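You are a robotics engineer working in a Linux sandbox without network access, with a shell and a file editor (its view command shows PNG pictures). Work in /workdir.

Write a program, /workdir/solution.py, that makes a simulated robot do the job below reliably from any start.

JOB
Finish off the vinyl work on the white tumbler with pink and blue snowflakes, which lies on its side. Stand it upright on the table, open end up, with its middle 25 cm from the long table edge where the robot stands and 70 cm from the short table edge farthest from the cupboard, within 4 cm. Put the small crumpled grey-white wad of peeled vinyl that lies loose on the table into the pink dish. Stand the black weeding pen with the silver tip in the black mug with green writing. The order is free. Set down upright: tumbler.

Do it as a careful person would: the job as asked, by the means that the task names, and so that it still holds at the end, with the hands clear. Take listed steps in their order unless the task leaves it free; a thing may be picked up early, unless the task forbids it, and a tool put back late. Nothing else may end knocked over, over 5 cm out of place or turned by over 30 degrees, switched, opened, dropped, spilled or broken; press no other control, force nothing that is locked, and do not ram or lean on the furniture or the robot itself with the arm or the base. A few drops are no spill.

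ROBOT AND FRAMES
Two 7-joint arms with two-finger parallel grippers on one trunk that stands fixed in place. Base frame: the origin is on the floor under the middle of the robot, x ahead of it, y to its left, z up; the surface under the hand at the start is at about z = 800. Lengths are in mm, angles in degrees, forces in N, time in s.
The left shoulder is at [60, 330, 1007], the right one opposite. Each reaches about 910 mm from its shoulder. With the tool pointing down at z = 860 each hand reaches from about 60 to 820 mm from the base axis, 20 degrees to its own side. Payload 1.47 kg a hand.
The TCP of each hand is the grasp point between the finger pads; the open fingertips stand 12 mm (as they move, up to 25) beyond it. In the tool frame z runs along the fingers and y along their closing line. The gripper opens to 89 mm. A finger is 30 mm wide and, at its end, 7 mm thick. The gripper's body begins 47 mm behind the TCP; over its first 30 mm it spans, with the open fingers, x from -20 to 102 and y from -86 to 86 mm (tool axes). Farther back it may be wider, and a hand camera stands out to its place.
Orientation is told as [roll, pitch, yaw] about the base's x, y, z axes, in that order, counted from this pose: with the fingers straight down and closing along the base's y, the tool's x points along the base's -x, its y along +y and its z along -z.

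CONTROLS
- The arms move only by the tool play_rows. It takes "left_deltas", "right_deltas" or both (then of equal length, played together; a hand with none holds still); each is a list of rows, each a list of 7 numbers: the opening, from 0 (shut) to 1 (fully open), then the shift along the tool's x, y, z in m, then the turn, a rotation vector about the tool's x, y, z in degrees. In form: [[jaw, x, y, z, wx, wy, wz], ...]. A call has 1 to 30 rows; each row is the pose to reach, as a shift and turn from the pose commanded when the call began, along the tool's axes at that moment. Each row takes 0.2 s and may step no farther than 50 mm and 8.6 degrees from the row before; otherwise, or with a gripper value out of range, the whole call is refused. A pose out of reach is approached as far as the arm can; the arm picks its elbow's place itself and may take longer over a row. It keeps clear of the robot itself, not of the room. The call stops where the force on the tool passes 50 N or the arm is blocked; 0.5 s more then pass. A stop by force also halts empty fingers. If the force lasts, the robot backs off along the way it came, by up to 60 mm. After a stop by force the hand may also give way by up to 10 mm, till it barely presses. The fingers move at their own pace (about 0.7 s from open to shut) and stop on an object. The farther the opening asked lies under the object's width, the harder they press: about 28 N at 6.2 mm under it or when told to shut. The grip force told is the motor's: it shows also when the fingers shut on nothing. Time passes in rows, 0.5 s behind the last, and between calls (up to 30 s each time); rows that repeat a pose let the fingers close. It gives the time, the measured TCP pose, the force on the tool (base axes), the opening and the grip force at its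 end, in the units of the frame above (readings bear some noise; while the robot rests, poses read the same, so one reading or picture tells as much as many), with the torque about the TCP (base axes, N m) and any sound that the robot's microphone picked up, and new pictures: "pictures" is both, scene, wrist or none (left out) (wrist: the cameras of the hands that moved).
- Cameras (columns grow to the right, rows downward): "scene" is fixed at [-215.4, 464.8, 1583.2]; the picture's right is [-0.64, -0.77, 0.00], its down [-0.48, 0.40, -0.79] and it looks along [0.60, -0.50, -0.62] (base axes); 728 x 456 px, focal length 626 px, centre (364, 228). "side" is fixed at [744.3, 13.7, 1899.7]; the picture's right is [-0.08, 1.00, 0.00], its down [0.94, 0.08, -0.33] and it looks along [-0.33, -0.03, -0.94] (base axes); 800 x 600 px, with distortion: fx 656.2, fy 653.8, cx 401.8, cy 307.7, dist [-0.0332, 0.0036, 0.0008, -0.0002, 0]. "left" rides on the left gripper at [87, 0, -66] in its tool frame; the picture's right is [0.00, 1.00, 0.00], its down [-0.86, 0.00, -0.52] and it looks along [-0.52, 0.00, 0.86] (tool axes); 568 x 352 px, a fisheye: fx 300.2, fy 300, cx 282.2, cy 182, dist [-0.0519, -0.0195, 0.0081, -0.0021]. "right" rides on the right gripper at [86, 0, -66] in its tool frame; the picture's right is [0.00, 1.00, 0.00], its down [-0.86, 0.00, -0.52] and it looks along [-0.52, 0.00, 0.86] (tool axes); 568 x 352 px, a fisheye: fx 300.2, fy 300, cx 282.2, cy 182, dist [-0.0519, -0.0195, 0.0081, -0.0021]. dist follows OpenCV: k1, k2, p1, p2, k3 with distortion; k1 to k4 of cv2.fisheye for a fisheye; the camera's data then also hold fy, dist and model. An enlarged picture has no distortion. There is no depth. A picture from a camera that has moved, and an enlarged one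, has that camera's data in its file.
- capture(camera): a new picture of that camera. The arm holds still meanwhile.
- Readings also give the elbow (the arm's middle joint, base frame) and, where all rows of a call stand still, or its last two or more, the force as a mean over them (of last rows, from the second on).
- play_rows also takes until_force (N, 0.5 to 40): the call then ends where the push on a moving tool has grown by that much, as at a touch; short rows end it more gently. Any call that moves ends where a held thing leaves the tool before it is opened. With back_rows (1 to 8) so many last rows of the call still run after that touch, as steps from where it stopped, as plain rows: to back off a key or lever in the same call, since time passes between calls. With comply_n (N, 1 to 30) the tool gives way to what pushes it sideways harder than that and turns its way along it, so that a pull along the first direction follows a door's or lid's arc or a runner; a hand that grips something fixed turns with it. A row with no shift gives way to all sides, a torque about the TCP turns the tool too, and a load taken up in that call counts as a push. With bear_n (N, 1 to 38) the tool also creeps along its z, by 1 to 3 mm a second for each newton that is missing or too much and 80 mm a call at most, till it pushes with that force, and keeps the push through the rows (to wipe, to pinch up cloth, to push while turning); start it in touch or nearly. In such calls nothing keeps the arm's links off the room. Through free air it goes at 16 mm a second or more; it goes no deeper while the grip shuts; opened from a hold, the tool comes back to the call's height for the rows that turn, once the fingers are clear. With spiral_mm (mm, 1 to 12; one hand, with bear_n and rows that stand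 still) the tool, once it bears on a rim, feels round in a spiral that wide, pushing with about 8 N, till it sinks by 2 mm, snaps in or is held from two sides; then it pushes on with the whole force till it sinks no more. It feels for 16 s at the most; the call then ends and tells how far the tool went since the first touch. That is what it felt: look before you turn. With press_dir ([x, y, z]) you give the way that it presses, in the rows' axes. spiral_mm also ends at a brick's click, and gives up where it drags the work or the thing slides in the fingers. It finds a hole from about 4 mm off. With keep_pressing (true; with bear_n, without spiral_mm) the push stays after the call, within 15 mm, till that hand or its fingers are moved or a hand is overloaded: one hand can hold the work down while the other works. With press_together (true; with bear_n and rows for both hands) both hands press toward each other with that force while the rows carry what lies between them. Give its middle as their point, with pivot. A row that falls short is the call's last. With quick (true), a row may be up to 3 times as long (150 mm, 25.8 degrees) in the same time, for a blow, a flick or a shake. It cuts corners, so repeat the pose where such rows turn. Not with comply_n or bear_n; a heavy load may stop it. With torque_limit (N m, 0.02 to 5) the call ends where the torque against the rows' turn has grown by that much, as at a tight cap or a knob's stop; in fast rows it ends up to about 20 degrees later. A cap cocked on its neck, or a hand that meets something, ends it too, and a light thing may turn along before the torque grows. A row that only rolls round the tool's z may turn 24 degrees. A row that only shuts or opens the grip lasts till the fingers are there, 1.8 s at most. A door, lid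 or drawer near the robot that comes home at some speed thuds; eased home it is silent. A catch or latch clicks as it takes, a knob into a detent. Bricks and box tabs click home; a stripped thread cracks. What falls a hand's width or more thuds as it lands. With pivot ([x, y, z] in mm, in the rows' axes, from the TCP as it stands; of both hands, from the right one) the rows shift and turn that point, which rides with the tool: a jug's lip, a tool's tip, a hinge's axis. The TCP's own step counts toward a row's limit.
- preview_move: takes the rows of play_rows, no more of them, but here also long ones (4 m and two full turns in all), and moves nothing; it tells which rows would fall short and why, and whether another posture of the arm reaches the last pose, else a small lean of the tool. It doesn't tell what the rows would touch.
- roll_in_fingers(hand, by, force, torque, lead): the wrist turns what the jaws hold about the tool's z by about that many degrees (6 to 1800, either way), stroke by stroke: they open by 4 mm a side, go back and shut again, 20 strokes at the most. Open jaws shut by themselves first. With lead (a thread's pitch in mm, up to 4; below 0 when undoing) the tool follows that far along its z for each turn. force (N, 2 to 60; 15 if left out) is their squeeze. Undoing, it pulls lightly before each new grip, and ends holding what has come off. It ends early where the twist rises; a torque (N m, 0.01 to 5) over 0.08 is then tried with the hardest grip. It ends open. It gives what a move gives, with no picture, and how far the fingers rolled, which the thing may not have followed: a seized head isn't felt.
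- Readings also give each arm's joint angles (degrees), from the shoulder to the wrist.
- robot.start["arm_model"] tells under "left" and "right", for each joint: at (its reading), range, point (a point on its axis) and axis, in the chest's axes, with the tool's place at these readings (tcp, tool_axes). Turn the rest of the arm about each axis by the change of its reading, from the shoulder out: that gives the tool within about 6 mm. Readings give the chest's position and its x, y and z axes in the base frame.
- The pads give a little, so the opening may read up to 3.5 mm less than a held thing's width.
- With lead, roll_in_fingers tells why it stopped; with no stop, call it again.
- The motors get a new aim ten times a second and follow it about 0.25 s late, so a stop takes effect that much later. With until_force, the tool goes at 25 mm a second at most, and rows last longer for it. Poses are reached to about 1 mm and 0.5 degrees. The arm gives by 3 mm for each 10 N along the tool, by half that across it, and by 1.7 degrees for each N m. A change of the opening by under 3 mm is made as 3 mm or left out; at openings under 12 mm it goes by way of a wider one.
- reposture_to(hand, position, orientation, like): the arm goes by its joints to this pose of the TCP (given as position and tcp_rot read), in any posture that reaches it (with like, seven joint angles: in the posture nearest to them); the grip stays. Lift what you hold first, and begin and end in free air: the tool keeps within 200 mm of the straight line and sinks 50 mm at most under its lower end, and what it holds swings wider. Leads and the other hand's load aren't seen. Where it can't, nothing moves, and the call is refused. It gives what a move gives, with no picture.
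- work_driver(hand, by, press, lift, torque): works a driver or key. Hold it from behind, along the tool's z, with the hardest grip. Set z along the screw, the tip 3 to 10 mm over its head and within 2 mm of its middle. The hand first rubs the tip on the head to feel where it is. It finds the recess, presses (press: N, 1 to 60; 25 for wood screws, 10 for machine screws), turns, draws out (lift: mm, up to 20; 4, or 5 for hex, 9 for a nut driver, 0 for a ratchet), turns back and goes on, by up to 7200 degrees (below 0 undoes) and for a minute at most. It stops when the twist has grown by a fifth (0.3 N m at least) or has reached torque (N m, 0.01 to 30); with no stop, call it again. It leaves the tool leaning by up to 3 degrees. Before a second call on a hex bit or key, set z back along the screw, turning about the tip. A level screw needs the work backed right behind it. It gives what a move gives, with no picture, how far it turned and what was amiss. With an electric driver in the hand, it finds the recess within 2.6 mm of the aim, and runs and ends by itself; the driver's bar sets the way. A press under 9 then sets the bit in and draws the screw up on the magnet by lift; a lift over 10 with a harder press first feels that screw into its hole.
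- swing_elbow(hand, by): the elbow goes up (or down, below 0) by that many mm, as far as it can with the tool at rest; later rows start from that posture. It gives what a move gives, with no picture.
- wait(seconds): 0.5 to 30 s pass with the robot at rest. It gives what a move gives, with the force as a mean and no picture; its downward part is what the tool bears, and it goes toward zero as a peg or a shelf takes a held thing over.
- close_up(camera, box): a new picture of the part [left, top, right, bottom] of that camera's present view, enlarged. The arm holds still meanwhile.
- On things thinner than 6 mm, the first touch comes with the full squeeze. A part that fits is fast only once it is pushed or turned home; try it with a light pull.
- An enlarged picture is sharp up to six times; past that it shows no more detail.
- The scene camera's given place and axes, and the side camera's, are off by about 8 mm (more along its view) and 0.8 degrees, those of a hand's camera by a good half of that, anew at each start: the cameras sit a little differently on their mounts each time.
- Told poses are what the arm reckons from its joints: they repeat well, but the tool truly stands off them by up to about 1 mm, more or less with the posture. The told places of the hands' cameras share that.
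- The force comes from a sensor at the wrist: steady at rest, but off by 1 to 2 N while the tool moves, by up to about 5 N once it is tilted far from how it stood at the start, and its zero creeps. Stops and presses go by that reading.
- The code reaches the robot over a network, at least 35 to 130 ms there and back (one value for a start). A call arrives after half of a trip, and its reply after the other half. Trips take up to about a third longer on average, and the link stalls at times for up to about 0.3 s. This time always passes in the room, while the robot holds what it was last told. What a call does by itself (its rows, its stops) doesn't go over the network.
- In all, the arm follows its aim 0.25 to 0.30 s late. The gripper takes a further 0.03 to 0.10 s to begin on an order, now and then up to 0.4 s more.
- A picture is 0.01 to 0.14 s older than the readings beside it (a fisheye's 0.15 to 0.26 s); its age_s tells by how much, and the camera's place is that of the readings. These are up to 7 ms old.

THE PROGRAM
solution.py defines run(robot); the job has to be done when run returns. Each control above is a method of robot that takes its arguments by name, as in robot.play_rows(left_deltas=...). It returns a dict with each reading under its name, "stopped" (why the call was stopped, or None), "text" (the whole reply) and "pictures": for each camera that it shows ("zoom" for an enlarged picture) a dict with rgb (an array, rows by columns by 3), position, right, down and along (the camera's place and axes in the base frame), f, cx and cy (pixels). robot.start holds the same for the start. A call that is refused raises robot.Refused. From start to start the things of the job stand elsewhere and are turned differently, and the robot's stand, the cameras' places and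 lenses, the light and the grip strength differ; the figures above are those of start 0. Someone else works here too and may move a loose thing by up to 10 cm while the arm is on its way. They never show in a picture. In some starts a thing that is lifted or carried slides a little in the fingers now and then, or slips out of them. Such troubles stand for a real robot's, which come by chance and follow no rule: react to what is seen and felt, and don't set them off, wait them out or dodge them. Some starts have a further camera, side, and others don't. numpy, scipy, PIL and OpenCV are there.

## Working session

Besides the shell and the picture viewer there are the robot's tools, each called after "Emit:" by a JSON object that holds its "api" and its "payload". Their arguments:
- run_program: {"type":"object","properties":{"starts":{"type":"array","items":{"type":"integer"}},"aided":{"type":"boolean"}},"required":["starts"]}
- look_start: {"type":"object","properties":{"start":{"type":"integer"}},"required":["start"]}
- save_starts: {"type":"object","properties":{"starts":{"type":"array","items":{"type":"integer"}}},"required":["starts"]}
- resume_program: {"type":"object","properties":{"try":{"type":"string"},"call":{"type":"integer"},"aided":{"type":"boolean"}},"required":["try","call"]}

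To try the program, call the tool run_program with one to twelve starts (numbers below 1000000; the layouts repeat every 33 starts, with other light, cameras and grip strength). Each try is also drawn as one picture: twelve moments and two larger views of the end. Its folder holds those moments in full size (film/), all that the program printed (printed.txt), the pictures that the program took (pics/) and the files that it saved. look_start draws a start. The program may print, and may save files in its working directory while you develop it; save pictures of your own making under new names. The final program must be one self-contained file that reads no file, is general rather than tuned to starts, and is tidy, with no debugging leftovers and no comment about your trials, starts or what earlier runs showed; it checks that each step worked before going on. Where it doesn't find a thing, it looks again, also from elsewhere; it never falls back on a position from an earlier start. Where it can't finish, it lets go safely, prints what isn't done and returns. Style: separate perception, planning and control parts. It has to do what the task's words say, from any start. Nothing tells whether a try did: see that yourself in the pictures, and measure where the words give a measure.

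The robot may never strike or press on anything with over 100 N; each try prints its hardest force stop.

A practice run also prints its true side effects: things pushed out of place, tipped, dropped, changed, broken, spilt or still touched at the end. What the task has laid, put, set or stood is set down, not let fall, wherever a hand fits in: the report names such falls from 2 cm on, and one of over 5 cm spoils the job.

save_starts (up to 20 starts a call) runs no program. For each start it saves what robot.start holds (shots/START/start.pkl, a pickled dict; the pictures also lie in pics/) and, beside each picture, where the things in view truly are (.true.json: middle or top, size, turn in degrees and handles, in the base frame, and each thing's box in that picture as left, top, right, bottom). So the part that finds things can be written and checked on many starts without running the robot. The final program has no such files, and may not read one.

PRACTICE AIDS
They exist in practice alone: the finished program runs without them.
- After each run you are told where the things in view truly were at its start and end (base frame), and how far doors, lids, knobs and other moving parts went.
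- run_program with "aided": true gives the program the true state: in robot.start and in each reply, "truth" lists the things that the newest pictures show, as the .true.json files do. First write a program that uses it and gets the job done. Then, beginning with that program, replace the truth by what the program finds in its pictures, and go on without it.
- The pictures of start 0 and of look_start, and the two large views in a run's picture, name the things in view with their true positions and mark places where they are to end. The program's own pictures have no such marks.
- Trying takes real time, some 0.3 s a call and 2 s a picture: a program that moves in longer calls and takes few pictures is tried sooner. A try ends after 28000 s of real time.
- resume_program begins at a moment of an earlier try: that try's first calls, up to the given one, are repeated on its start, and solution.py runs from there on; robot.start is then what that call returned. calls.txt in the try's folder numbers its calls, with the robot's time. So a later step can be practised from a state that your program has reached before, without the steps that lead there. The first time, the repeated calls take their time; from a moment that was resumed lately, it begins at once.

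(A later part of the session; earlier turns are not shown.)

```bash
cd /workdir; cat > dev/t.sh <<'EOF'
#!/bin/bash
# brief trace
grep -v '^     IN' runs/$1/trace.txt | grep -v '^  #' | grep -v '/sweep' | grep -v '/zoom' | sed -E 's/ bler\[[^]]*\][-0-9\/]*//; s/ pen\[[^]]*\][-0-9\/]*//; s/ mug\[[^]]*\][-0-9\/]*//; s/prepare\///; s/look_into_dish\///' | cut -c1-140
EOF
chmod +x dev/t.sh; dev/t.sh 030_start47; grep -A25 "SETBACK Setback('test" runs/030_start47/trace.txt | cut -c1-250
```

```text
calibrate -> 799 (2958 0.54) 4.2s
calibrate -> 799 (3133 0.512) 5.3s
find_edges -> (([ 1. -0.  0.] 179) ([-0. -1. -0.] -950)) (0.833 0.587 0.0774) 4.1s
find_lying_tumbler -> Rod[635.  114.2 836.2] b159 z0.00 (0.84 0.595 [634.  120.  858.4] 160 ..) 7.2s
find_dish -> [466.  -94.  799.2] (0.86 0.07) 1.0s
find_mug -> Mug[ 246.  -191.   799.2] h156.0 ((0.66 0.52) (0.37 0.03) (0.37 0.05)) 2.8s
find_pen -> Rod[251.  -41.  805.2] b0 z0.00 (0.923 0.857 0.915 1.33) 5.8s
find_wad -> [320.  120.  805.2] (0.091 0.067) 2.0s
===== wad
VIEW 14 right wad/dish/examine wad[319,120,806]-16/0 dish[467,-94,815]-1/0 wad[482,-94,811]-1/0
find_dish -> [466.9 -96.7 799.2] (0.98) 
dish_contents -> (([481.4 -96.2 809.2]) ()) ((0.99 0) ()) 
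VIEW 16 right wad/examine wad[319,120,806]-16/0 dish[467,-94,815]-1/0 wad[482,-94,811]-1/0
find_wad -> [320.  117.4 805.2] (0.117 0.008) 
VIEW 18 right wad/examine/lies_on_table wad[319,120,806]-16/0 dish[467,-94,815]-1/0 wad[482,-94,811]-1/0
find_wad -> [317.5 118.4 805.2] (0.099 0.006) 
lies_on_table -> True  5.8s
pick wad -> (right Grasp P[320.  117.4 825.9] x-0 z0 t0 o38)  3.6s
VIEW 20 right take wad[319,120,806]-16/0 dish[467,-94,815]-1/0 wad[482,-94,811]-1/0
find_wad -> [320.  118.4 805.2] (0.091) 
confirm wad -> [0. 1. 0.]  
lower_to_touch right P[320.  118.4 825.9] x-0 z0 t0 -> -1.72  6.0s
SETBACK Setback('the fingers did not close on the wad')
===== wad
VIEW 21 right wad/dish/examine wad[340,176,806]-15/0 dish[467,-94,815]-1/0 wad[482,-94,811]-1/0
find_dish -> [466.9 -95.8 799.2] (0.97) 
dish_contents -> (([480.4 -95.3 809.2]) ()) ((1 0.04) ()) 
VIEW 23 right wad/examine wad[340,176,806]-15/0 dish[467,-94,815]-1/0 wad[482,-94,811]-1/0
find_wad -> [341.9 168.6 805.2] (0.078 0.008) 
VIEW 25 right wad/examine wad[340,176,806]-15/0 dish[467,-94,815]-1/0 wad[482,-94,811]-1/0
find_wad -> [339.8 173.3 805.2] (0.114 0.001) 
VIEW 27 right wad/examine/lies_on_table wad[340,176,806]-15/0 dish[467,-94,815]-1/0 wad[482,-94,811]-1/0
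find_wad -> [337.3 173.8 805.2] (0.097 0.001) 
lies_on_table -> True  5.0s
pick wad -> (right Grasp P[339.8 173.3 825.9] x-0 z0 t0 o38)  2.6s
VIEW 29 right take wad[340,176,806]-15/0 dish[467,-94,815]-1/0 wad[482,-94,811]-1/0
find_wad -> [340.3 173.8 805.2] (0.088 0.002) 
confirm wad -> [0.5 0.5 0. ]  
lower_to_touch right P[340.3 173.8 825.9] x-0 z0 t0 -> -1.92  5.6s
SETBACK Setback('the wad began to roll between the fingers')
===== wad
VIEW 30 right wad/dish/examine wad[340,174,806]-14/0 dish[467,-94,815]-1/0 wad[482,-94,811]-1/0
find_dish -> [466.9 -96.7 799.2] (0.97) 
dish_contents -> (([480.4 -95.7 809.2]) ()) ((1 0.04) ()) 
VIEW 32 right wad/examine wad[340,174,806]-14/0 dish[467,-94,815]-1/0 wad[482,-94,811]-1/0
find_wad -> [340.4 172.7 805.2] (0.114 0.003) 
VIEW 34 right wad/examine/lies_on_table wad[340,174,806]-14/0 dish[467,-94,815]-1/0 wad[482,-94,811]-1/0
find_wad -> [337.9 171.7 805.2] (0.089 0.002) 
lies_on_table -> True  5.2s
pick wad -> (right Grasp P[340.4 172.7 825.9] x90 z0 t0 o38)  2.8s
VIEW 36 right take wad[340,174,806]-14/0 dish[467,-94,815]-1/0 wad[482,-94,811]-1/0
find_wad -> [340.9 174.7 805.2] (0.109) 
confirm wad -> [0.5 2.  0. ]  
lower_to_touch right P[340.9 174.7 825.9] x90 z0 t0 -> -1.72  5.6s
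VIEW 37 right put_wad wad[320,184,806]64/0 dish[467,-94,815]-1/0 wad[482,-94,811]-1/0
VIEW 38 right put_wad wad[442,-45,806]64/0 dish[467,-94,815]-1/0 wad[482,-94,811]-1/0
SETBACK Setback('test')
NO ROUTE right P[ 302.5  215.9 1002.2] x28 z-62 t28 P[ 480.5  -88.8 1001.3] x30 z30 t15
NO ROUTE right P[ 302.5  215.9 1002.2] x28 z-62 t28 P[ 480.5  -88.8 1001.3] x30 z30 t15
NO ROUTE right P[ 302.5  215.9 1002.2] x28 z-62 t28 P[ 480.5  -88.8 1001.3] x30 z30 t15
TRAVEL FAILED right P[ 480.5  -88.8 1001.3] x30 z30 t15
NO ROUTE right P[ 302.5  215.9 1002.2] x28 z-62 t28 P[426.9 -89.5 997.8] x-10 z-10 t31
NO ROUTE right P[ 302.5  215.9 1002.2] x28 z-62 t28 P[426.9 -89.5 997.8] x-10 z-10 t31
NO ROUTE right P[ 302.5  215.9 1002.2] x28 z-62 t28 P[426.9 -89.5 997.8] x-10 z-10 t31
TRAVEL FAILED right P[426.9 -89.5 997.8] x-10 z-10 t31
NO ROUTE right P[ 302.5  215.9 1002.2] x28 z-62 t28 P[ 452.9 -134.8  997.8] x70 z70 t31
NO ROUTE right P[ 302.5  215.9 1002.2] x28 z-62 t28 P[ 452.9 -134.8  997.8] x70 z70 t31
NO ROUTE right P[ 302.5  215.9 1002.2] x28 z-62 t28 P[ 452.9 -134.8  997.8] x70 z70 t31
TRAVEL FAILED right P[ 452.9 -134.8  997.8] x70 z70 t31
NO ROUTE right P[ 302.5  215.9 1002.2] x28 z-62 t28 P[440.9 -65.5 997.8] x-50 z-50 t31
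NO ROUTE right P[ 302.5  215.9 1002.2] x28 z-62 t28 P[440.9 -65.5 997.8] x-50 z-50 t31
NO ROUTE right P[ 302.5  215.9 1002.2] x28 z-62 t28 P[440.9 -65.5 997.8] x-50 z-50 t31
TRAVEL FAILED right P[440.9 -65.5 997.8] x-50 z-50 t31
NO ROUTE right P[ 302.5  215.9 1002.2] x28 z-62 t28 P[ 340. -600. 1140.] x-35 z-35 t15
NO ROUTE right P[ 302.5  215.9 1002.2] x28 z-62 t28 P[ 340. -600. 1140.] x-35 z-35 t15
NO ROUTE right P[ 302.5  215.9 1002.2] x28 z-62 t28 P[ 340. -600. 1140.] x-35 z-35 t15
TRAVEL FAILED right P[ 340. -600. 1140.] x-35 z-35 t15
NO ROUTE right P[ 302.5  215.9 1002.2] x28 z-62 t28 P[ 340. -600. 1140.] x-35 z-35 t15
NO ROUTE right P[ 302.5  215.9 1002.2] x28 z-62 t28 P[ 340. -600. 1140.] x-35 z-35 t15
NO ROUTE right P[ 302.5  215.9 1002.2] x28 z-62 t28 P[ 340. -600. 1140.] x-35 z-35 t15
TRAVEL FAILED right P[ 340. -600. 1140.] x-35 z-35 t15
NO ROUTE right P[ 302.5  215.9 1002.2] x28 z-62 t28 P[ 340. -600. 1140.] x-35 z-35 t15
NO ROUTE right P[ 302.5  215.9 1002.2] x28 z-62 t28 P[ 340. -600. 1140.] x-35 z-35 t15
NO ROUTE right P[ 302.5  215.9 1002.2] x28 z-62 t28 P[ 340. -600. 1140.] x-35 z-35 t15
TRAVEL FAILED right P[ 340. -600. 1140.] x-35 z-35 t15
NO ROUTE right P[ 302.5  215.9 1002.2] x28 z-62 t28 P[ 340. -600. 1140.] x-35 z-35 t15
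NO ROUTE right P[ 302.5  215.9 1002.2] x28 z-62 t28 P[ 340. -600. 1140.] x-35 z-35 t15
NO ROUTE right P[ 302.5  215.9 1002.2] x28 z-62 t28 P[ 340. -600. 1140.] x-35 z-35 t15
TRAVEL FAILED right P[ 340. -600. 1140.] x-35 z-35 t15
NO ROUTE right P[ 302.5  215.9 1002.2] x28 z-62 t28 P[ 340. -600. 1140.] x-35 z-35 t15
NO ROUTE right P[ 302.5  215.9 1002.2] x28 z-62 t28 P[ 340. -600. 1140.] x-35 z-35 t15
NO ROUTE right P[ 302.5  215.9 1002.2] x28 z-62 t28 P[ 340. -600. 1140.] x-35 z-35 t15
TRAVEL FAILED right P[ 340. -600. 1140.] x-35 z-35 t15
NO ROUTE right P[ 302.5  215.9 1002.2] x28 z-62 t28 P[ 364.9 -200.3 1077.8] x30 z30 t31
NO ROUTE right P[ 302.5  215.9 1002.2] x28 z-62 t28 P[ 364.9 -200.3 1077.8] x30 z30 t31
NO ROUTE right P[ 302.5  215.9 1002.2] x28 z-62 t28 P[ 364.9 -200.3 1077.8] x30 z30 t31
TRAVEL FAILED right P[ 364.9 -200.3 1077.8] x30 z30 t31
NO ROUTE right P[ 302.5  215.9 1002.2] x28 z-62 t28 P[ 530.3 -225.4 1099.1] x20 z20 t10
NO ROUTE right P[ 302.5  215.9 1002.2] x28 z-62 t28 P[ 530.3 -225.4 1099.1] x20 z20 t10
NO ROUTE right P[ 302.5  215.9 1002.2] x28 z-62 t28 P[ 530.3 -225.4 1099.1] x20 z20 t10
TRAVEL FAILED right P[ 530.3 -225.4 1099.1] x20 z20 t10
NO ROUTE right P[ 302.5  215.9 1002.2] x28 z-62 t28 P[ 579.4 -380.  1097.8] x-0 z-0 t31
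NO ROUTE right P[ 302.5  215.9 1002.2] x28 z-62 t28 P[ 579.4 -380.  1097.8] x-0 z-0 t31
NO ROUTE right P[ 302.5  215.9 1002.2] x28 z-62 t28 P[ 579.4 -380.  1097.8] x-0 z-0 t31
TRAVEL FAILED right P[ 579.4 -380.  1097.8] x-0 z-0 t31
NO ROUTE right P[ 302.5  215.9 1002.2] x28 z-62 t28 P[ 380.3 -424.6 1099.1] x-20 z-20 t10
NO ROUTE right P[ 302.5  215.9 1002.2] x28 z-62 t28 P[ 380.3 -424.6 1099.1] x-20 z-20 t10
NO ROUTE right P[ 302.5  215.9 1002.2] x28 z-62 t28 P[ 380.3 -424.6 1099.1] x-20 z-20 t10
TRAVEL FAILED right P[ 380.3 -424.6 1099.1] x-20 z-20 t10
NO ROUTE right P[ 302.5  215.9 1002.2] x28 z-62 t28 P[ 384.4 -781.4 1122.7] x-50 z-50 t40
NO ROUTE right P[ 302.5  215.9 1002.2] x28 z-62 t28 P[ 384.4 -781.4 1122.7] x-50 z-50 t40
NO ROUTE right P[ 302.5  215.9 1002.2] x28 z-62 t28 P[ 384.4 -781.4 1122.7] x-50 z-50 t40
TRAVEL FAILED right P[ 384.4 -781.4 1122.7] x-50 z-50 t40
find_dish -> [466.  -92.  799.2] (0.79 0.08) 
NO ROUTE right P[ 302.5  215.9 1002.2] x28 z-62 t28 P[ 479.6  -84.  1001.3] x30 z30 t15
NO ROUTE right P[ 302.5  215.9 1002.2] x28 z-62 t28 P[ 479.6  -84.  1001.3] x30 z30 t15
NO ROUTE right P[ 302.5  215.9 1002.2] x28 z-62 t28 P[ 479.6  -84.  1001.3] x30 z30 t15
TRAVEL FAILED right P[ 479.6  -84.  1001.3] x30 z30 t15
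NO ROUTE right P[ 302.5  215.9 1002.2] x28 z-62 t28 P[426.  -85.2 997.8] x-10 z-10 t31
NO ROUTE right P[ 302.5  215.9 1002.2] x28 z-62 t28 P[426.  -85.2 997.8] x-10 z-10 t31
NO ROUTE right P[ 302.5  215.9 1002.2] x28 z-62 t28 P[426.  -85.2 997.8] x-10 z-10 t31
TRAVEL FAILED right P[426.  -85.2 997.8] x-10 z-10 t31
NO ROUTE right P[ 302.5  215.9 1002.2] x28 z-62 t28 P[ 452.4 -130.2  997.8] x70 z70 t31
NO ROUTE right P[ 302.5  215.9 1002.2] x28 z-62 t28 P[ 452.4 -130.2  997.8] x70 z70 t31
NO ROUTE right P[ 302.5  215.9 1002.2] x28 z-62 t28 P[ 452.4 -130.2  997.8] x70 z70 t31
TRAVEL FAILED right P[ 452.4 -130.2  997.8] x70 z70 t31
NO ROUTE right P[ 302.5  215.9 1002.2] x28 z-62 t28 P[439.7 -61.1 997.8] x-50 z-50 t31
NO ROUTE right P[ 302.5  215.9 1002.2] x28 z-62 t28 P[439.7 -61.1 997.8] x-50 z-50 t31
NO ROUTE right P[ 302.5  215.9 1002.2] x28 z-62 t28 P[439.7 -61.1 997.8] x-50 z-50 t31
TRAVEL FAILED right P[439.7 -61.1 997.8] x-50 z-50 t31
find_dish -> [466.  -92.  799.2] (0.79 0.08) 
NO ROUTE right P[ 302.5  215.9 1002.2] x28 z-62 t28 P[ 479.6  -84.  1001.3] x30 z30 t15
NO ROUTE right P[ 302.5  215.9 1002.2] x28 z-62 t28 P[ 479.6  -84.  1001.3] x30 z30 t15
NO ROUTE right P[ 302.5  215.9 1002.2] x28 z-62 t28 P[ 479.6  -84.  1001.3] x30 z30 t15
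TRAVEL FAILED right P[ 479.6  -84.  1001.3] x30 z30 t15
NO ROUTE right P[ 302.5  215.9 1002.2] x28 z-62 t28 P[426.  -85.2 997.8] x-10 z-10 t31
NO ROUTE right P[ 302.5  215.9 1002.2] x28 z-62 t28 P[426.  -85.2 997.8] x-10 z-10 t31
NO ROUTE right P[ 302.5  215.9 1002.2] x28 z-62 t28 P[426.  -85.2 997.8] x-10 z-10 t31
TRAVEL FAILED right P[426.  -85.2 997.8] x-10 z-10 t31
NO ROUTE right P[ 302.5  215.9 1002.2] x28 z-62 t28 P[ 452.4 -130.2  997.8] x70 z70 t31
NO ROUTE right P[ 302.5  215.9 1002.2] x28 z-62 t28 P[ 452.4 -130.2  997.8] x70 z70 t31
NO ROUTE right P[ 302.5  215.9 1002.2] x28 z-62 t28 P[ 452.4 -130.2  997.8] x70 z70 t31
TRAVEL FAILED right P[ 452.4 -130.2  997.8] x70 z70 t31
NO ROUTE right P[ 302.5  215.9 1002.2] x28 z-62 t28 P[439.7 -61.1 997.8] x-50 z-50 t31
NO ROUTE right P[ 302.5  215.9 1002.2] x28 z-62 t28 P[439.7 -61.1 997.8] x-50 z-50 t31
NO ROUTE right P[ 302.5  215.9 1002.2] x28 z-62 t28 P[439.7 -61.1 997.8] x-50 z-50 t31
TRAVEL FAILED right P[439.7 -61.1 997.8] x-50 z-50 t31
find_dish -> [466.  -92.  799.2] (0.79 0.08) 
NO ROUTE right P[ 302.5  215.9 1002.2] x28 z-62 t28 P[ 479.6  -84.  1001.3] x30 z30 t15
NO ROUTE right P[ 302.5  215.9 1002.2] x28 z-62 t28 P[ 479.6  -84.  1001.3] x30 z30 t15
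NO ROUTE right P[ 302.5  215.9 1002.2] x28 z-62 t28 P[ 479.6  -84.  1001.3] x30 z30 t15
TRAVEL FAILED right P[ 479.6  -84.  1001.3] x30 z30 t15
NO ROUTE right P[ 302.5  215.9 1002.2] x28 z-62 t28 P[426.  -85.2 997.8] x-10 z-10 t31
NO ROUTE right P[ 302.5  215.9 1002.2] x28 z-62 t28 P[426.  -85.2 997.8] x-10 z-10 t31
NO ROUTE right P[ 302.5  215.9 1002.2] x28 z-62 t28 P[426.  -85.2 997.8] x-10 z-10 t31
TRAVEL FAILED right P[426.  -85.2 997.8] x-10 z-10 t31
NO ROUTE right P[ 302.5  215.9 1002.2] x28 z-62 t28 P[ 452.4 -130.2  997.8] x70 z70 t31
NO ROUTE right P[ 302.5  215.9 1002.2] x28 z-62 t28 P[ 452.4 -130.2  997.8] x70 z70 t31
NO ROUTE right P[ 302.5  215.9 1002.2] x28 z-62 t28 P[ 452.4 -130.2  997.8] x70 z70 t31
TRAVEL FAILED right P[ 452.4 -130.2  997.8] x70 z70 t31
NO ROUTE right P[ 302.5  215.9 1002.2] x28 z-62 t28 P[439.7 -61.1 997.8] x-50 z-50 t31
NO ROUTE right P[ 302.5  215.9 1002.2] x28 z-62 t28 P[439.7 -61.1 997.8] x-50 z-50 t31
NO ROUTE right P[ 302.5  215.9 1002.2] x28 z-62 t28 P[439.7 -61.1 997.8] x-50 z-50 t31
TRAVEL FAILED right P[439.7 -61.1 997.8] x-50 z-50 t31
NO ROUTE right P[ 302.5  215.9 1002.2] x28 z-62 t28 P[ 340. -600. 1140.] x-35 z-35 t15
NO ROUTE right P[ 302.5  215.9 1002.2] x28 z-62 t28 P[ 340. -600. 1140.] x-35 z-35 t15
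NO ROUTE right P[ 302.5  215.9 1002.2] x28 z-62 t28 P[ 340. -600. 1140.] x-35 z-35 t15
TRAVEL FAILED right P[ 340. -600. 1140.] x-35 z-35 t15
NO ROUTE right P[ 302.5  215.9 1002.2] x28 z-62 t28 P[ 340. -600. 1140.] x-35 z-35 t15
NO ROUTE right P[ 302.5  215.9 1002.2] x28 z-62 t28 P[ 340. -600. 1140.] x-35 z-35 t15
NO ROUTE right P[ 302.5  215.9 1002.2] x28 z-62 t28 P[ 340. -600. 1140.] x-35 z-35 t15
TRAVEL FAILED right P[ 340. -600. 1140.] x-35 z-35 t15
NO ROUTE right P[ 302.5  215.9 1002.2] x28 z-62 t28 P[ 340. -600. 1140.] x-35 z-35 t15
NO ROUTE right P[ 302.5  215.9 1002.2] x28 z-62 t28 P[ 340. -600. 1140.] x-35 z-35 t15
NO ROUTE right P[ 302.5  215.9 1002.2] x28 z-62 t28 P[ 340. -600. 1140.] x-35 z-35 t15
TRAVEL FAILED right P[ 340. -600. 1140.] x-35 z-35 t15
NO ROUTE right P[ 302.5  215.9 1002.2] x28 z-62 t28 P[ 340. -600. 1140.] x-35 z-35 t15
NO ROUTE right P[ 302.5  215.9 1002.2] x28 z-62 t28 P[ 340. -600. 1140.] x-35 z-35 t15
NO ROUTE right P[ 302.5  215.9 1002.2] x28 z-62 t28 P[ 340. -600. 1140.] x-35 z-35 t15
TRAVEL FAILED right P[ 340. -600. 1140.] x-35 z-35 t15
NO ROUTE right P[ 302.5  215.9 1002.2] x28 z-62 t28 P[ 340. -600. 1140.] x-35 z-35 t15
NO ROUTE right P[ 302.5  215.9 1002.2] x28 z-62 t28 P[ 340. -600. 1140.] x-35 z-35 t15
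NO ROUTE right P[ 302.5  215.9 1002.2] x28 z-62 t28 P[ 340. -600. 1140.] x-35 z-35 t15
TRAVEL FAILED right P[ 340. -600. 1140.] x-35 z-35 t15
NO ROUTE right P[ 302.5  215.9 1002.2] x28 z-62 t28 P[ 340. -600. 1140.] x-35 z-35 t15
NO ROUTE right P[ 302.5  215.9 1002.2] x28 z-62 t28 P[ 340. -600. 1140.] x-35 z-35 t15
NO ROUTE right P[ 302.5  215.9 1002.2] x28 z-62 t28 P[ 340. -600. 1140.] x-35 z-35 t15
TRAVEL FAILED right P[ 340. -600. 1140.] x-35 z-35 t15
NO ROUTE right P[ 302.5  215.9 1002.2] x28 z-62 t28 P[ 420.  -327.  1133.2] x90 z0 t0
NO ROUTE right P[ 302.5  215.9 1002.2] x28 z-62 t28 P[ 420.  -327.  1133.2] x90 z0 t0
NO ROUTE right P[ 302.5  215.9 1002.2] x28 z-62 t28 P[ 420.  -327.  1133.2] x90 z0 t0
TRAVEL FAILED right P[ 420.  -327.  1133.2] x90 z0 t0
NO ROUTE right P[ 302.5  215.9 1002.2] x28 z-62 t28 P[ 403.  -200.  1143.2] x-0 z0 t0
NO ROUTE right P[ 302.5  215.9 1002.2] x28 z-62 t28 P[ 403.  -200.  1143.2] x-0 z0 t0
NO ROUTE right P[ 302.5  215.9 1002.2] x28 z-62 t28 P[ 403.  -200.  1143.2] x-0 z0 t0
TRAVEL FAILED right P[ 403.  -200.  1143.2] x-0 z0 t0
NO ROUTE right P[ 302.5  215.9 1002.2] x28 z-62 t28 P[ 459.4 -220.  1147.8] x-0 z-0 t31
NO ROUTE right P[ 302.5  215.9 1002.2] x28 z-62 t28 P[ 459.4 -220.  1147.8] x-0 z-0 t31
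NO ROUTE right P[ 302.5  215.9 1002.2] x28 z-62 t28 P[ 459.4 -220.  1147.8] x-0 z-0 t31
TRAVEL FAILED right P[ 459.4 -220.  1147.8] x-0 z-0 t31
NO ROUTE right P[ 302.5  215.9 1002.2] x28 z-62 t28 P[ 659.4 -190.  1117.8] x-0 z-0 t31
NO ROUTE right P[ 302.5  215.9 1002.2] x28 z-62 t28 P[ 659.4 -190.  1117.8] x-0 z-0 t31
NO ROUTE right P[ 302.5  215.9 1002.2] x28 z-62 t28 P[ 659.4 -190.  1117.8] x-0 z-0 t31
TRAVEL FAILED right P[ 659.4 -190.  1117.8] x-0 z-0 t31
NO ROUTE right P[ 302.5  215.9 1002.2] x28 z-62 t28 P[ 600.8 -509.5 1097.8] x-15 z-15 t31
< truncated lines 206-583 >
...-62 t28 P[ 340. -600. 1140.] x-35 z-35 t15
NO ROUTE right P[ 302.5  215.9 1002.2] x28 z-62 t28 P[ 340. -600. 1140.] x-35 z-35 t15
NO ROUTE right P[ 302.5  215.9 1002.2] x28 z-62 t28 P[ 340. -600. 1140.] x-35 z-35 t15
TRAVEL FAILED right P[ 340. -600. 1140.] x-35 z-35 t15
NO ROUTE right P[ 302.5  215.9 1002.2] x28 z-62 t28 P[ 340. -600. 1140.] x-35 z-35 t15
NO ROUTE right P[ 302.5  215.9 1002.2] x28 z-62 t28 P[ 340. -600. 1140.] x-35 z-35 t15
NO ROUTE right P[ 302.5  215.9 1002.2] x28 z-62 t28 P[ 340. -600. 1140.] x-35 z-35 t15
TRAVEL FAILED right P[ 340. -600. 1140.] x-35 z-35 t15
NO ROUTE right P[ 302.5  215.9 1002.2] x28 z-62 t28 P[ 340. -600. 1140.] x-35 z-35 t15
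NO ROUTE right P[ 302.5  215.9 1002.2] x28 z-62 t28 P[ 340. -600. 1140.] x-35 z-35 t15
NO ROUTE right P[ 302.5  215.9 1002.2] x28 z-62 t28 P[ 340. -600. 1140.] x-35 z-35 t15
TRAVEL FAILED right P[ 340. -600. 1140.] x-35 z-35 t15
NO ROUTE right P[ 302.5  215.9 1002.2] x28 z-62 t28 P[ 340. -600. 1140.] x-35 z-35 t15
NO ROUTE right P[ 302.5  215.9 1002.2] x28 z-62 t28 P[ 340. -600. 1140.] x-35 z-35 t15
NO ROUTE right P[ 302.5  215.9 1002.2] x28 z-62 t28 P[ 340. -600. 1140.] x-35 z-35 t15
TRAVEL FAILED right P[ 340. -600. 1140.] x-35 z-35 t15
NO ROUTE right P[ 302.5  215.9 1002.2] x28 z-62 t28 P[ 340. -600. 1140.] x-35 z-35 t15
NO ROUTE right P[ 302.5  215.9 1002.2] x28 z-62 t28 P[ 340. -600. 1140.] x-35 z-35 t15
NO ROUTE right P[ 302.5  215.9 1002.2] x28 z-62 t28 P[ 340. -600. 1140.] x-35 z-35 t15
TRAVEL FAILED right P[ 340. -600. 1140.] x-35 z-35 t15
NO ROUTE right P[ 302.5  215.9 1002.2] x28 z-62 t28 P[ 420.  -327.  1133.2] x90 z0 t0
NO ROUTE right P[ 302.5  215.9 1002.2] x28 z-62 t28 P[ 420.  -327.  1133.2] x90 z0 t0
NO ROUTE right P[ 302.5  215.9 1002.2] x28 z-62 t28 P[ 420.  -327.  1133.2] x90 z0 t0
TRAVEL FAILED right P[ 420.  -327.  1133.2] x90 z0 t0
NO ROUTE right P[ 302.5  215.9 1002.2] x28 z-62 t28 P[ 403.  -200.  1143.2] x-0 z0 t0
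NO ROUTE right P[ 302.5  215.9 1002.2] x28 z-62 t28 P[ 403.  -200.  1143.2] x-0 z0 t0
NO ROUTE right P[ 302.5  215.9 1002.2] x28 z-62 t28 P[ 403.  -200.  1143.2] x-0 z0 t0
TRAVEL FAILED right P[ 403.  -200.  1143.2] x-0 z0 t0
NO ROUTE right P[ 302.5  215.9 1002.2] x28 z-62 t28 P[ 459.4 -220.  1147.8] x-0 z-0 t31
NO ROUTE right P[ 302.5  215.9 1002.2] x28 z-62 t28 P[ 459.4 -220.  1147.8] x-0 z-0 t31
NO ROUTE right P[ 302.5  215.9 1002.2] x28 z-62 t28 P[ 459.4 -220.  1147.8] x-0 z-0 t31
TRAVEL FAILED right P[ 459.4 -220.  1147.8] x-0 z-0 t31
NO ROUTE right P[ 302.5  215.9 1002.2] x28 z-62 t28 P[ 659.4 -190.  1117.8] x-0 z-0 t31
NO ROUTE right P[ 302.5  215.9 1002.2] x28 z-62 t28 P[ 659.4 -190.  1117.8] x-0 z-0 t31
NO ROUTE right P[ 302.5  215.9 1002.2] x28 z-62 t28 P[ 659.4 -190.  1117.8] x-0 z-0 t31
TRAVEL FAILED right P[ 659.4 -190.  1117.8] x-0 z-0 t31
NO ROUTE right P[ 302.5  215.9 1002.2] x28 z-62 t28 P[ 600.8 -509.5 1097.8] x-15 z-15 t31
NO ROUTE right P[ 302.5  215.9 1002.2] x28 z-62 t28 P[ 600.8 -509.5 1097.8] x-15 z-15 t31
NO ROUTE right P[ 302.5  215.9 1002.2] x28 z-62 t28 P[ 600.8 -509.5 1097.8] x-15 z-15 t31
TRAVEL FAILED right P[ 600.8 -509.5 1097.8] x-15 z-15 t31
NO ROUTE right P[ 302.5  215.9 1002.2] x28 z-62 t28 P[ 301.3 -731.3 1097.8] x-45 z-45 t31
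NO ROUTE right P[ 302.5  215.9 1002.2] x28 z-62 t28 P[ 301.3 -731.3 1097.8] x-45 z-45 t31
NO ROUTE right P[ 302.5  215.9 1002.2] x28 z-62 t28 P[ 301.3 -731.3 1097.8] x-45 z-45 t31
TRAVEL FAILED right P[ 301.3 -731.3 1097.8] x-45 z-45 t31
find_dish -> [466.  -92.  799.2] (0.78 0.08) 
NO ROUTE right P[ 302.5  215.9 1002.2] x28 z-62 t28 P[ 479.6  -84.  1001.3] x30 z30 t15
NO ROUTE right P[ 302.5  215.9 1002.2] x28 z-62 t28 P[ 479.6  -84.  1001.3] x30 z30 t15
NO ROUTE right P[ 302.5  215.9 1002.2] x28 z-62 t28 P[ 479.6  -84.  1001.3] x30 z30 t15
TRAVEL FAILED right P[ 479.6  -84.  1001.3] x30 z30 t15
NO ROUTE right P[ 302.5  215.9 1002.2] x28 z-62 t28 P[426.  -85.2 997.8] x-10 z-10 t31
NO ROUTE right P[ 302.5  215.9 1002.2] x28 z-62 t28 P[426.  -85.2 997.8] x-10 z-10 t31
NO ROUTE right P[ 302.5  215.9 1002.2] x28 z-62 t28 P[426.  -85.2 997.8] x-10 z-10 t31
TRAVEL FAILED right P[426.  -85.2 997.8] x-10 z-10 t31
NO ROUTE right P[ 302.5  215.9 1002.2] x28 z-62 t28 P[ 452.4 -130.2  997.8] x70 z70 t31
NO ROUTE right P[ 302.5  215.9 1002.2] x28 z-62 t28 P[ 452.4 -130.2  997.8] x70 z70 t31
NO ROUTE right P[ 302.5  215.9 1002.2] x28 z-62 t28 P[ 452.4 -130.2  997.8] x70 z70 t31
TRAVEL FAILED right P[ 452.4 -130.2  997.8] x70 z70 t31
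NO ROUTE right P[ 302.5  215.9 1002.2] x28 z-62 t28 P[439.7 -61.1 997.8] x-50 z-50 t31
NO ROUTE right P[ 302.5  215.9 1002.2] x28 z-62 t28 P[439.7 -61.1 997.8] x-50 z-50 t31
NO ROUTE right P[ 302.5  215.9 1002.2] x28 z-62 t28 P[439.7 -61.1 997.8] x-50 z-50 t31
TRAVEL FAILED right P[439.7 -61.1 997.8] x-50 z-50 t31
find_dish -> [466.  -92.  799.2] (0.78 0.08) 
NO ROUTE right P[ 302.5  215.9 1002.2] x28 z-62 t28 P[ 479.6  -84.  1001.3] x30 z30 t15
NO ROUTE right P[ 302.5  215.9 1002.2] x28 z-62 t28 P[ 479.6  -84.  1001.3] x30 z30 t15
NO ROUTE right P[ 302.5  215.9 1002.2] x28 z-62 t28 P[ 479.6  -84.  1001.3] x30 z30 t15
TRAVEL FAILED right P[ 479.6  -84.  1001.3] x30 z30 t15
NO ROUTE right P[ 302.5  215.9 1002.2] x28 z-62 t28 P[426.  -85.2 997.8] x-10 z-10 t31
NO ROUTE right P[ 302.5  215.9 1002.2] x28 z-62 t28 P[426.  -85.2 997.8] x-10 z-10 t31
NO ROUTE right P[ 302.5  215.9 1002.2] x28 z-62 t28 P[426.  -85.2 997.8] x-10 z-10 t31
TRAVEL FAILED right P[426.  -85.2 997.8] x-10 z-10 t31
NO ROUTE right P[ 302.5  215.9 1002.2] x28 z-62 t28 P[ 452.4 -130.2  997.8] x70 z70 t31
NO ROUTE right P[ 302.5  215.9 1002.2] x28 z-62 t28 P[ 452.4 -130.2  997.8] x70 z70 t31
NO ROUTE right P[ 302.5  215.9 1002.2] x28 z-62 t28 P[ 452.4 -130.2  997.8] x70 z70 t31
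TRAVEL FAILED right P[ 452.4 -130.2  997.8] x70 z70 t31
NO ROUTE right P[ 302.5  215.9 1002.2] x28 z-62 t28 P[439.7 -61.1 997.8] x-50 z-50 t31
NO ROUTE right P[ 302.5  215.9 1002.2] x28 z-62 t28 P[439.7 -61.1 997.8] x-50 z-50 t31
NO ROUTE right P[ 302.5  215.9 1002.2] x28 z-62 t28 P[439.7 -61.1 997.8] x-50 z-50 t31
TRAVEL FAILED right P[439.7 -61.1 997.8] x-50 z-50 t31
find_dish -> [466.  -92.  799.2] (0.78 0.08) 
NO ROUTE right P[ 302.5  215.9 1002.2] x28 z-62 t28 P[ 479.6  -84.  1001.3] x30 z30 t15
NO ROUTE right P[ 302.5  215.9 1002.2] x28 z-62 t28 P[ 479.6  -84.  1001.3] x30 z30 t15
NO ROUTE right P[ 302.5  215.9 1002.2] x28 z-62 t28 P[ 479.6  -84.  1001.3] x30 z30 t15
TRAVEL FAILED right P[ 479.6  -84.  1001.3] x30 z30 t15
NO ROUTE right P[ 302.5  215.9 1002.2] x28 z-62 t28 P[426.  -85.2 997.8] x-10 z-10 t31
NO ROUTE right P[ 302.5  215.9 1002.2] x28 z-62 t28 P[426.  -85.2 997.8] x-10 z-10 t31
NO ROUTE right P[ 302.5  215.9 1002.2] x28 z-62 t28 P[426.  -85.2 997.8] x-10 z-10 t31
TRAVEL FAILED right P[426.  -85.2 997.8] x-10 z-10 t31
NO ROUTE right P[ 302.5  215.9 1002.2] x28 z-62 t28 P[ 452.4 -130.2  997.8] x70 z70 t31
NO ROUTE right P[ 302.5  215.9 1002.2] x28 z-62 t28 P[ 452.4 -130.2  997.8] x70 z70 t31
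NO ROUTE right P[ 302.5  215.9 1002.2] x28 z-62 t28 P[ 452.4 -130.2  997.8] x70 z70 t31
TRAVEL FAILED right P[ 452.4 -130.2  997.8] x70 z70 t31
NO ROUTE right P[ 302.5  215.9 1002.2] x28 z-62 t28 P[439.7 -61.1 997.8] x-50 z-50 t31
NO ROUTE right P[ 302.5  215.9 1002.2] x28 z-62 t28 P[439.7 -61.1 997.8] x-50 z-50 t31
NO ROUTE right P[ 302.5  215.9 1002.2] x28 z-62 t28 P[439.7 -61.1 997.8] x-50 z-50 t31
TRAVEL FAILED right P[439.7 -61.1 997.8] x-50 z-50 t31
NO ROUTE right P[ 302.5  215.9 1002.2] x28 z-62 t28 P[401.8  27.9 960.6] x118 z-62 t10
NO ROUTE right P[ 302.5  215.9 1002.2] x28 z-62 t28 P[401.8  27.9 960.6] x118 z-62 t10
NO ROUTE right P[ 302.5  215.9 1002.2] x28 z-62 t28 P[401.8  27.9 960.6] x118 z-62 t10
TRAVEL FAILED right P[401.8  27.9 960.6] x118 z-62 t10
NO ROUTE right P[ 302.5  215.9 1002.2] x28 z-62 t28 P[430.5  37.  960.6] x98 z-82 t10
NO ROUTE right P[ 302.5  215.9 1002.2] x28 z-62 t28 P[430.5  37.  960.6] x98 z-82 t10
NO ROUTE right P[ 302.5  215.9 1002.2] x28 z-62 t28 P[430.5  37.  960.6] x98 z-82 t10
TRAVEL FAILED right P[430.5  37.  960.6] x98 z-82 t10
NO ROUTE right P[ 302.5  215.9 1002.2] x28 z-62 t28 P[460.5  35.7 960.6] x78 z-102 t10
NO ROUTE right P[ 302.5  215.9 1002.2] x28 z-62 t28 P[460.5  35.7 960.6] x78 z-102 t10
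NO ROUTE right P[ 302.5  215.9 1002.2] x28 z-62 t28 P[460.5  35.7 960.6] x78 z-102 t10
TRAVEL FAILED right P[460.5  35.7 960.6] x78 z-102 t10
NO ROUTE right P[ 302.5  215.9 1002.2] x28 z-62 t28 P[378.    9.6 960.6] x138 z-42 t10
NO ROUTE right P[ 302.5  215.9 1002.2] x28 z-62 t28 P[378.    9.6 960.6] x138 z-42 t10
NO ROUTE right P[ 302.5  215.9 1002.2] x28 z-62 t28 P[378.    9.6 960.6] x138 z-42 t10
TRAVEL FAILED right P[378.    9.6 960.6] x138 z-42 t10
NO ROUTE right P[ 302.5  215.9 1002.2] x28 z-62 t28 P[ 334.5 -103.   960.6] x168 z-12 t10
NO ROUTE right P[ 302.5  215.9 1002.2] x28 z-62 t28 P[ 334.5 -103.   960.6] x168 z-12 t10
NO ROUTE right P[ 302.5  215.9 1002.2] x28 z-62 t28 P[ 334.5 -103.   960.6] x168 z-12 t10
TRAVEL FAILED right P[ 334.5 -103.   960.6] x168 z-12 t10
NO ROUTE right P[ 302.5  215.9 1002.2] x28 z-62 t28 P[ 333.2 -133.1  960.6] x-172 z8 t10
NO ROUTE right P[ 302.5  215.9 1002.2] x28 z-62 t28 P[ 333.2 -133.1  960.6] x-172 z8 t10
NO ROUTE right P[ 302.5  215.9 1002.2] x28 z-62 t28 P[ 333.2 -133.1  960.6] x-172 z8 t10
TRAVEL FAILED right P[ 333.2 -133.1  960.6] x-172 z8 t10
NO ROUTE right P[ 302.5  215.9 1002.2] x28 z-62 t28 P[ 386.  -201.7  960.6] x-112 z68 t10
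NO ROUTE right P[ 302.5  215.9 1002.2] x28 z-62 t28 P[ 386.  -201.7  960.6] x-112 z68 t10
NO ROUTE right P[ 302.5  215.9 1002.2] x28 z-62 t28 P[ 386.  -201.7  960.6] x-112 z68 t10
TRAVEL FAILED right P[ 386.  -201.7  960.6] x-112 z68 t10
NO ROUTE right P[ 302.5  215.9 1002.2] x28 z-62 t28 P[ 360.6 -185.5  960.6] x-132 z48 t10
NO ROUTE right P[ 302.5  215.9 1002.2] x28 z-62 t28 P[ 360.6 -185.5  960.6] x-132 z48 t10
NO ROUTE right P[ 302.5  215.9 1002.2] x28 z-62 t28 P[ 360.6 -185.5  960.6] x-132 z48 t10
TRAVEL FAILED right P[ 360.6 -185.5  960.6] x-132 z48 t10
NO ROUTE right P[ 302.5  215.9 1002.2] x28 z-62 t28 P[591.5 -31.6 960.6] x28 z-152 t10
NO ROUTE right P[ 302.5  215.9 1002.2] x28 z-62 t28 P[591.5 -31.6 960.6] x28 z-152 t10
NO ROUTE right P[ 302.5  215.9 1002.2] x28 z-62 t28 P[591.5 -31.6 960.6] x28 z-152 t10
TRAVEL FAILED right P[591.5 -31.6 960.6] x28 z-152 t10
NO ROUTE right P[ 302.5  215.9 1002.2] x28 z-62 t28 P[573.2  -7.8 960.6] x48 z-132 t10
NO ROUTE right P[ 302.5  215.9 1002.2] x28 z-62 t28 P[573.2  -7.8 960.6] x48 z-132 t10
NO ROUTE right P[ 302.5  215.9 1002.2] x28 z-62 t28 P[573.2  -7.8 960.6] x48 z-132 t10
TRAVEL FAILED right P[573.2  -7.8 960.6] x48 z-132 t10
NO ROUTE right P[ 302.5  215.9 1002.2] x28 z-62 t28 P[600.6 -60.3 960.6] x8 z-172 t10
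NO ROUTE right P[ 302.5  215.9 1002.2] x28 z-62 t28 P[600.6 -60.3 960.6] x8 z-172 t10
NO ROUTE right P[ 302.5  215.9 1002.2] x28 z-62 t28 P[600.6 -60.3 960.6] x8 z-172 t10
TRAVEL FAILED right P[600.6 -60.3 960.6] x8 z-172 t10
NO ROUTE right P[ 302.5  215.9 1002.2] x28 z-62 t28 P[547.8   8.3 960.6] x68 z-112 t10
NO ROUTE right P[ 302.5  215.9 1002.2] x28 z-62 t28 P[547.8   8.3 960.6] x68 z-112 t10
NO ROUTE right P[ 302.5  215.9 1002.2] x28 z-62 t28 P[547.8   8.3 960.6] x68 z-112 t10
TRAVEL FAILED right P[547.8   8.3 960.6] x68 z-112 t10
NO ROUTE right P[ 302.5  215.9 1002.2] x28 z-62 t28 P[ 571.9 -177.6  960.6] x-22 z158 t10
NO ROUTE right P[ 302.5  215.9 1002.2] x28 z-62 t28 P[ 571.9 -177.6  960.6] x-22 z158 t10
NO ROUTE right P[ 302.5  215.9 1002.2] x28 z-62 t28 P[ 571.9 -177.6  960.6] x-22 z158 t10
TRAVEL FAILED right P[ 571.9 -177.6  960.6] x-22 z158 t10
NO ROUTE right P[ 302.5  215.9 1002.2] x28 z-62 t28 P[ 555.8 -202.9  960.6] x-42 z138 t10
NO ROUTE right P[ 302.5  215.9 1002.2] x28 z-62 t28 P[ 555.8 -202.9  960.6] x-42 z138 t10
NO ROUTE right P[ 302.5  215.9 1002.2] x28 z-62 t28 P[ 555.8 -202.9  960.6] x-42 z138 t10
TRAVEL FAILED right P[ 555.8 -202.9  960.6] x-42 z138 t10
NO ROUTE right P[ 302.5  215.9 1002.2] x28 z-62 t28 P[ 503.3 -230.3  960.6] x-82 z98 t10
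NO ROUTE right P[ 302.5  215.9 1002.2] x28 z-62 t28 P[ 503.3 -230.3  960.6] x-82 z98 t10
NO ROUTE right P[ 302.5  215.9 1002.2] x28 z-62 t28 P[ 503.3 -230.3  960.6] x-82 z98 t10
TRAVEL FAILED right P[ 503.3 -230.3  960.6] x-82 z98 t10
NO ROUTE right P[ 302.5  215.9 1002.2] x28 z-62 t28 P[ 531.9 -221.3  960.6] x-62 z118 t10
NO ROUTE right P[ 302.5  215.9 1002.2] x28 z-62 t28 P[ 531.9 -221.3  960.6] x-62 z118 t10
NO ROUTE right P[ 302.5  215.9 1002.2] x28 z-62 t28 P[ 531.9 -221.3  960.6] x-62 z118 t10
TRAVEL FAILED right P[ 531.9 -221.3  960.6] x-62 z118 t10
sees_wad_under_rim -> False  1.4s
NO ROUTE right P[ 302.5  215.9 1002.2] x28 z-62 t28 P[ 340. -600. 1140.] x-35 z-35 t15
NO ROUTE right P[ 302.5  215.9 1002.2] x28 z-62 t28 P[ 340. -600. 1140.] x-35 z-35 t15
NO ROUTE right P[ 302.5  215.9 1002.2] x28 z-62 t28 P[ 340. -600. 1140.] x-35 z-35 t15
TRAVEL FAILED right P[ 340. -600. 1140.] x-35 z-35 t15
real 360.50788474082947
SETBACK Setback('test')
NO ROUTE right P[ 302.5  215.9 1002.2] x28 z-62 t28 P[ 480.5  -88.8 1001.3] x30 z30 t15
NO ROUTE right P[ 302.5  215.9 1002.2] x28 z-62 t28 P[ 480.5  -88.8 1001.3] x30 z30 t15
NO ROUTE right P[ 302.5  215.9 1002.2] x28 z-62 t28 P[ 480.5  -88.8 1001.3] x30 z30 t15
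TRAVEL FAILED right P[ 480.5  -88.8 1001.3] x30 z30 t15
NO ROUTE right P[ 302.5  215.9 1002.2] x28 z-62 t28 P[426.9 -89.5 997.8] x-10 z-10 t31
NO ROUTE right P[ 302.5  215.9 1002.2] x28 z-62 t28 P[426.9 -89.5 997.8] x-10 z-10 t31
NO ROUTE right P[ 302.5  215.9 1002.2] x28 z-62 t28 P[426.9 -89.5 997.8] x-10 z-10 t31
TRAVEL FAILED right P[426.9 -89.5 997.8] x-10 z-10 t31
NO ROUTE right P[ 302.5  215.9 1002.2] x28 z-62 t28 P[ 452.9 -134.8  997.8] x70 z70 t31
NO ROUTE right P[ 302.5  215.9 1002.2] x28 z-62 t28 P[ 452.9 -134.8  997.8] x70 z70 t31
NO ROUTE right P[ 302.5  215.9 1002.2] x28 z-62 t28 P[ 452.9 -134.8  997.8] x70 z70 t31
TRAVEL FAILED right P[ 452.9 -134.8  997.8] x70 z70 t31
NO ROUTE right P[ 302.5  215.9 1002.2] x28 z-62 t28 P[440.9 -65.5 997.8] x-50 z-50 t31
NO ROUTE right P[ 302.5  215.9 1002.2] x28 z-62 t28 P[440.9 -65.5 997.8] x-50 z-50 t31
NO ROUTE right P[ 302.5  215.9 1002.2] x28 z-62 t28 P[440.9 -65.5 997.8] x-50 z-50 t31
TRAVEL FAILED right P[440.9 -65.5 997.8] x-50 z-50 t31
VIEW 39 left check/wad/is_in_place/look_into_dish/dish/sweep
VIEW 40 right check/wad/is_in_place/look_into_dish/dish/sweep
NO ROUTE right P[ 302.5  215.9 1002.2] x28 z-62 t28 P[ 340. -600. 1140.] x-35 z-35 t15
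NO ROUTE right P[ 302.5  215.9 1002.2] x28 z-62 t28 P[ 340. -600. 1140.] x-35 z-35 t15
NO ROUTE right P[ 302.5  215.9 1002.2] x28 z-62 t28 P[ 340. -600. 1140.] x-35 z-35 t15
TRAVEL FAILED right P[ 340. -600. 1140.] x-35 z-35 t15
NO ROUTE right P[ 302.5  215.9 1002.2] x28 z-62 t28 P[ 340. -600. 1140.] x-35 z-35 t15
NO ROUTE right P[ 302.5  215.9 1002.2] x28 z-62 t28 P[ 340. -600. 1140.] x-35 z-35 t15
NO ROUTE right P[ 302.5  215.9 1002.2] x28 z-62 t28 P[ 340. -600. 1140.] x-35 z-35 t15
```

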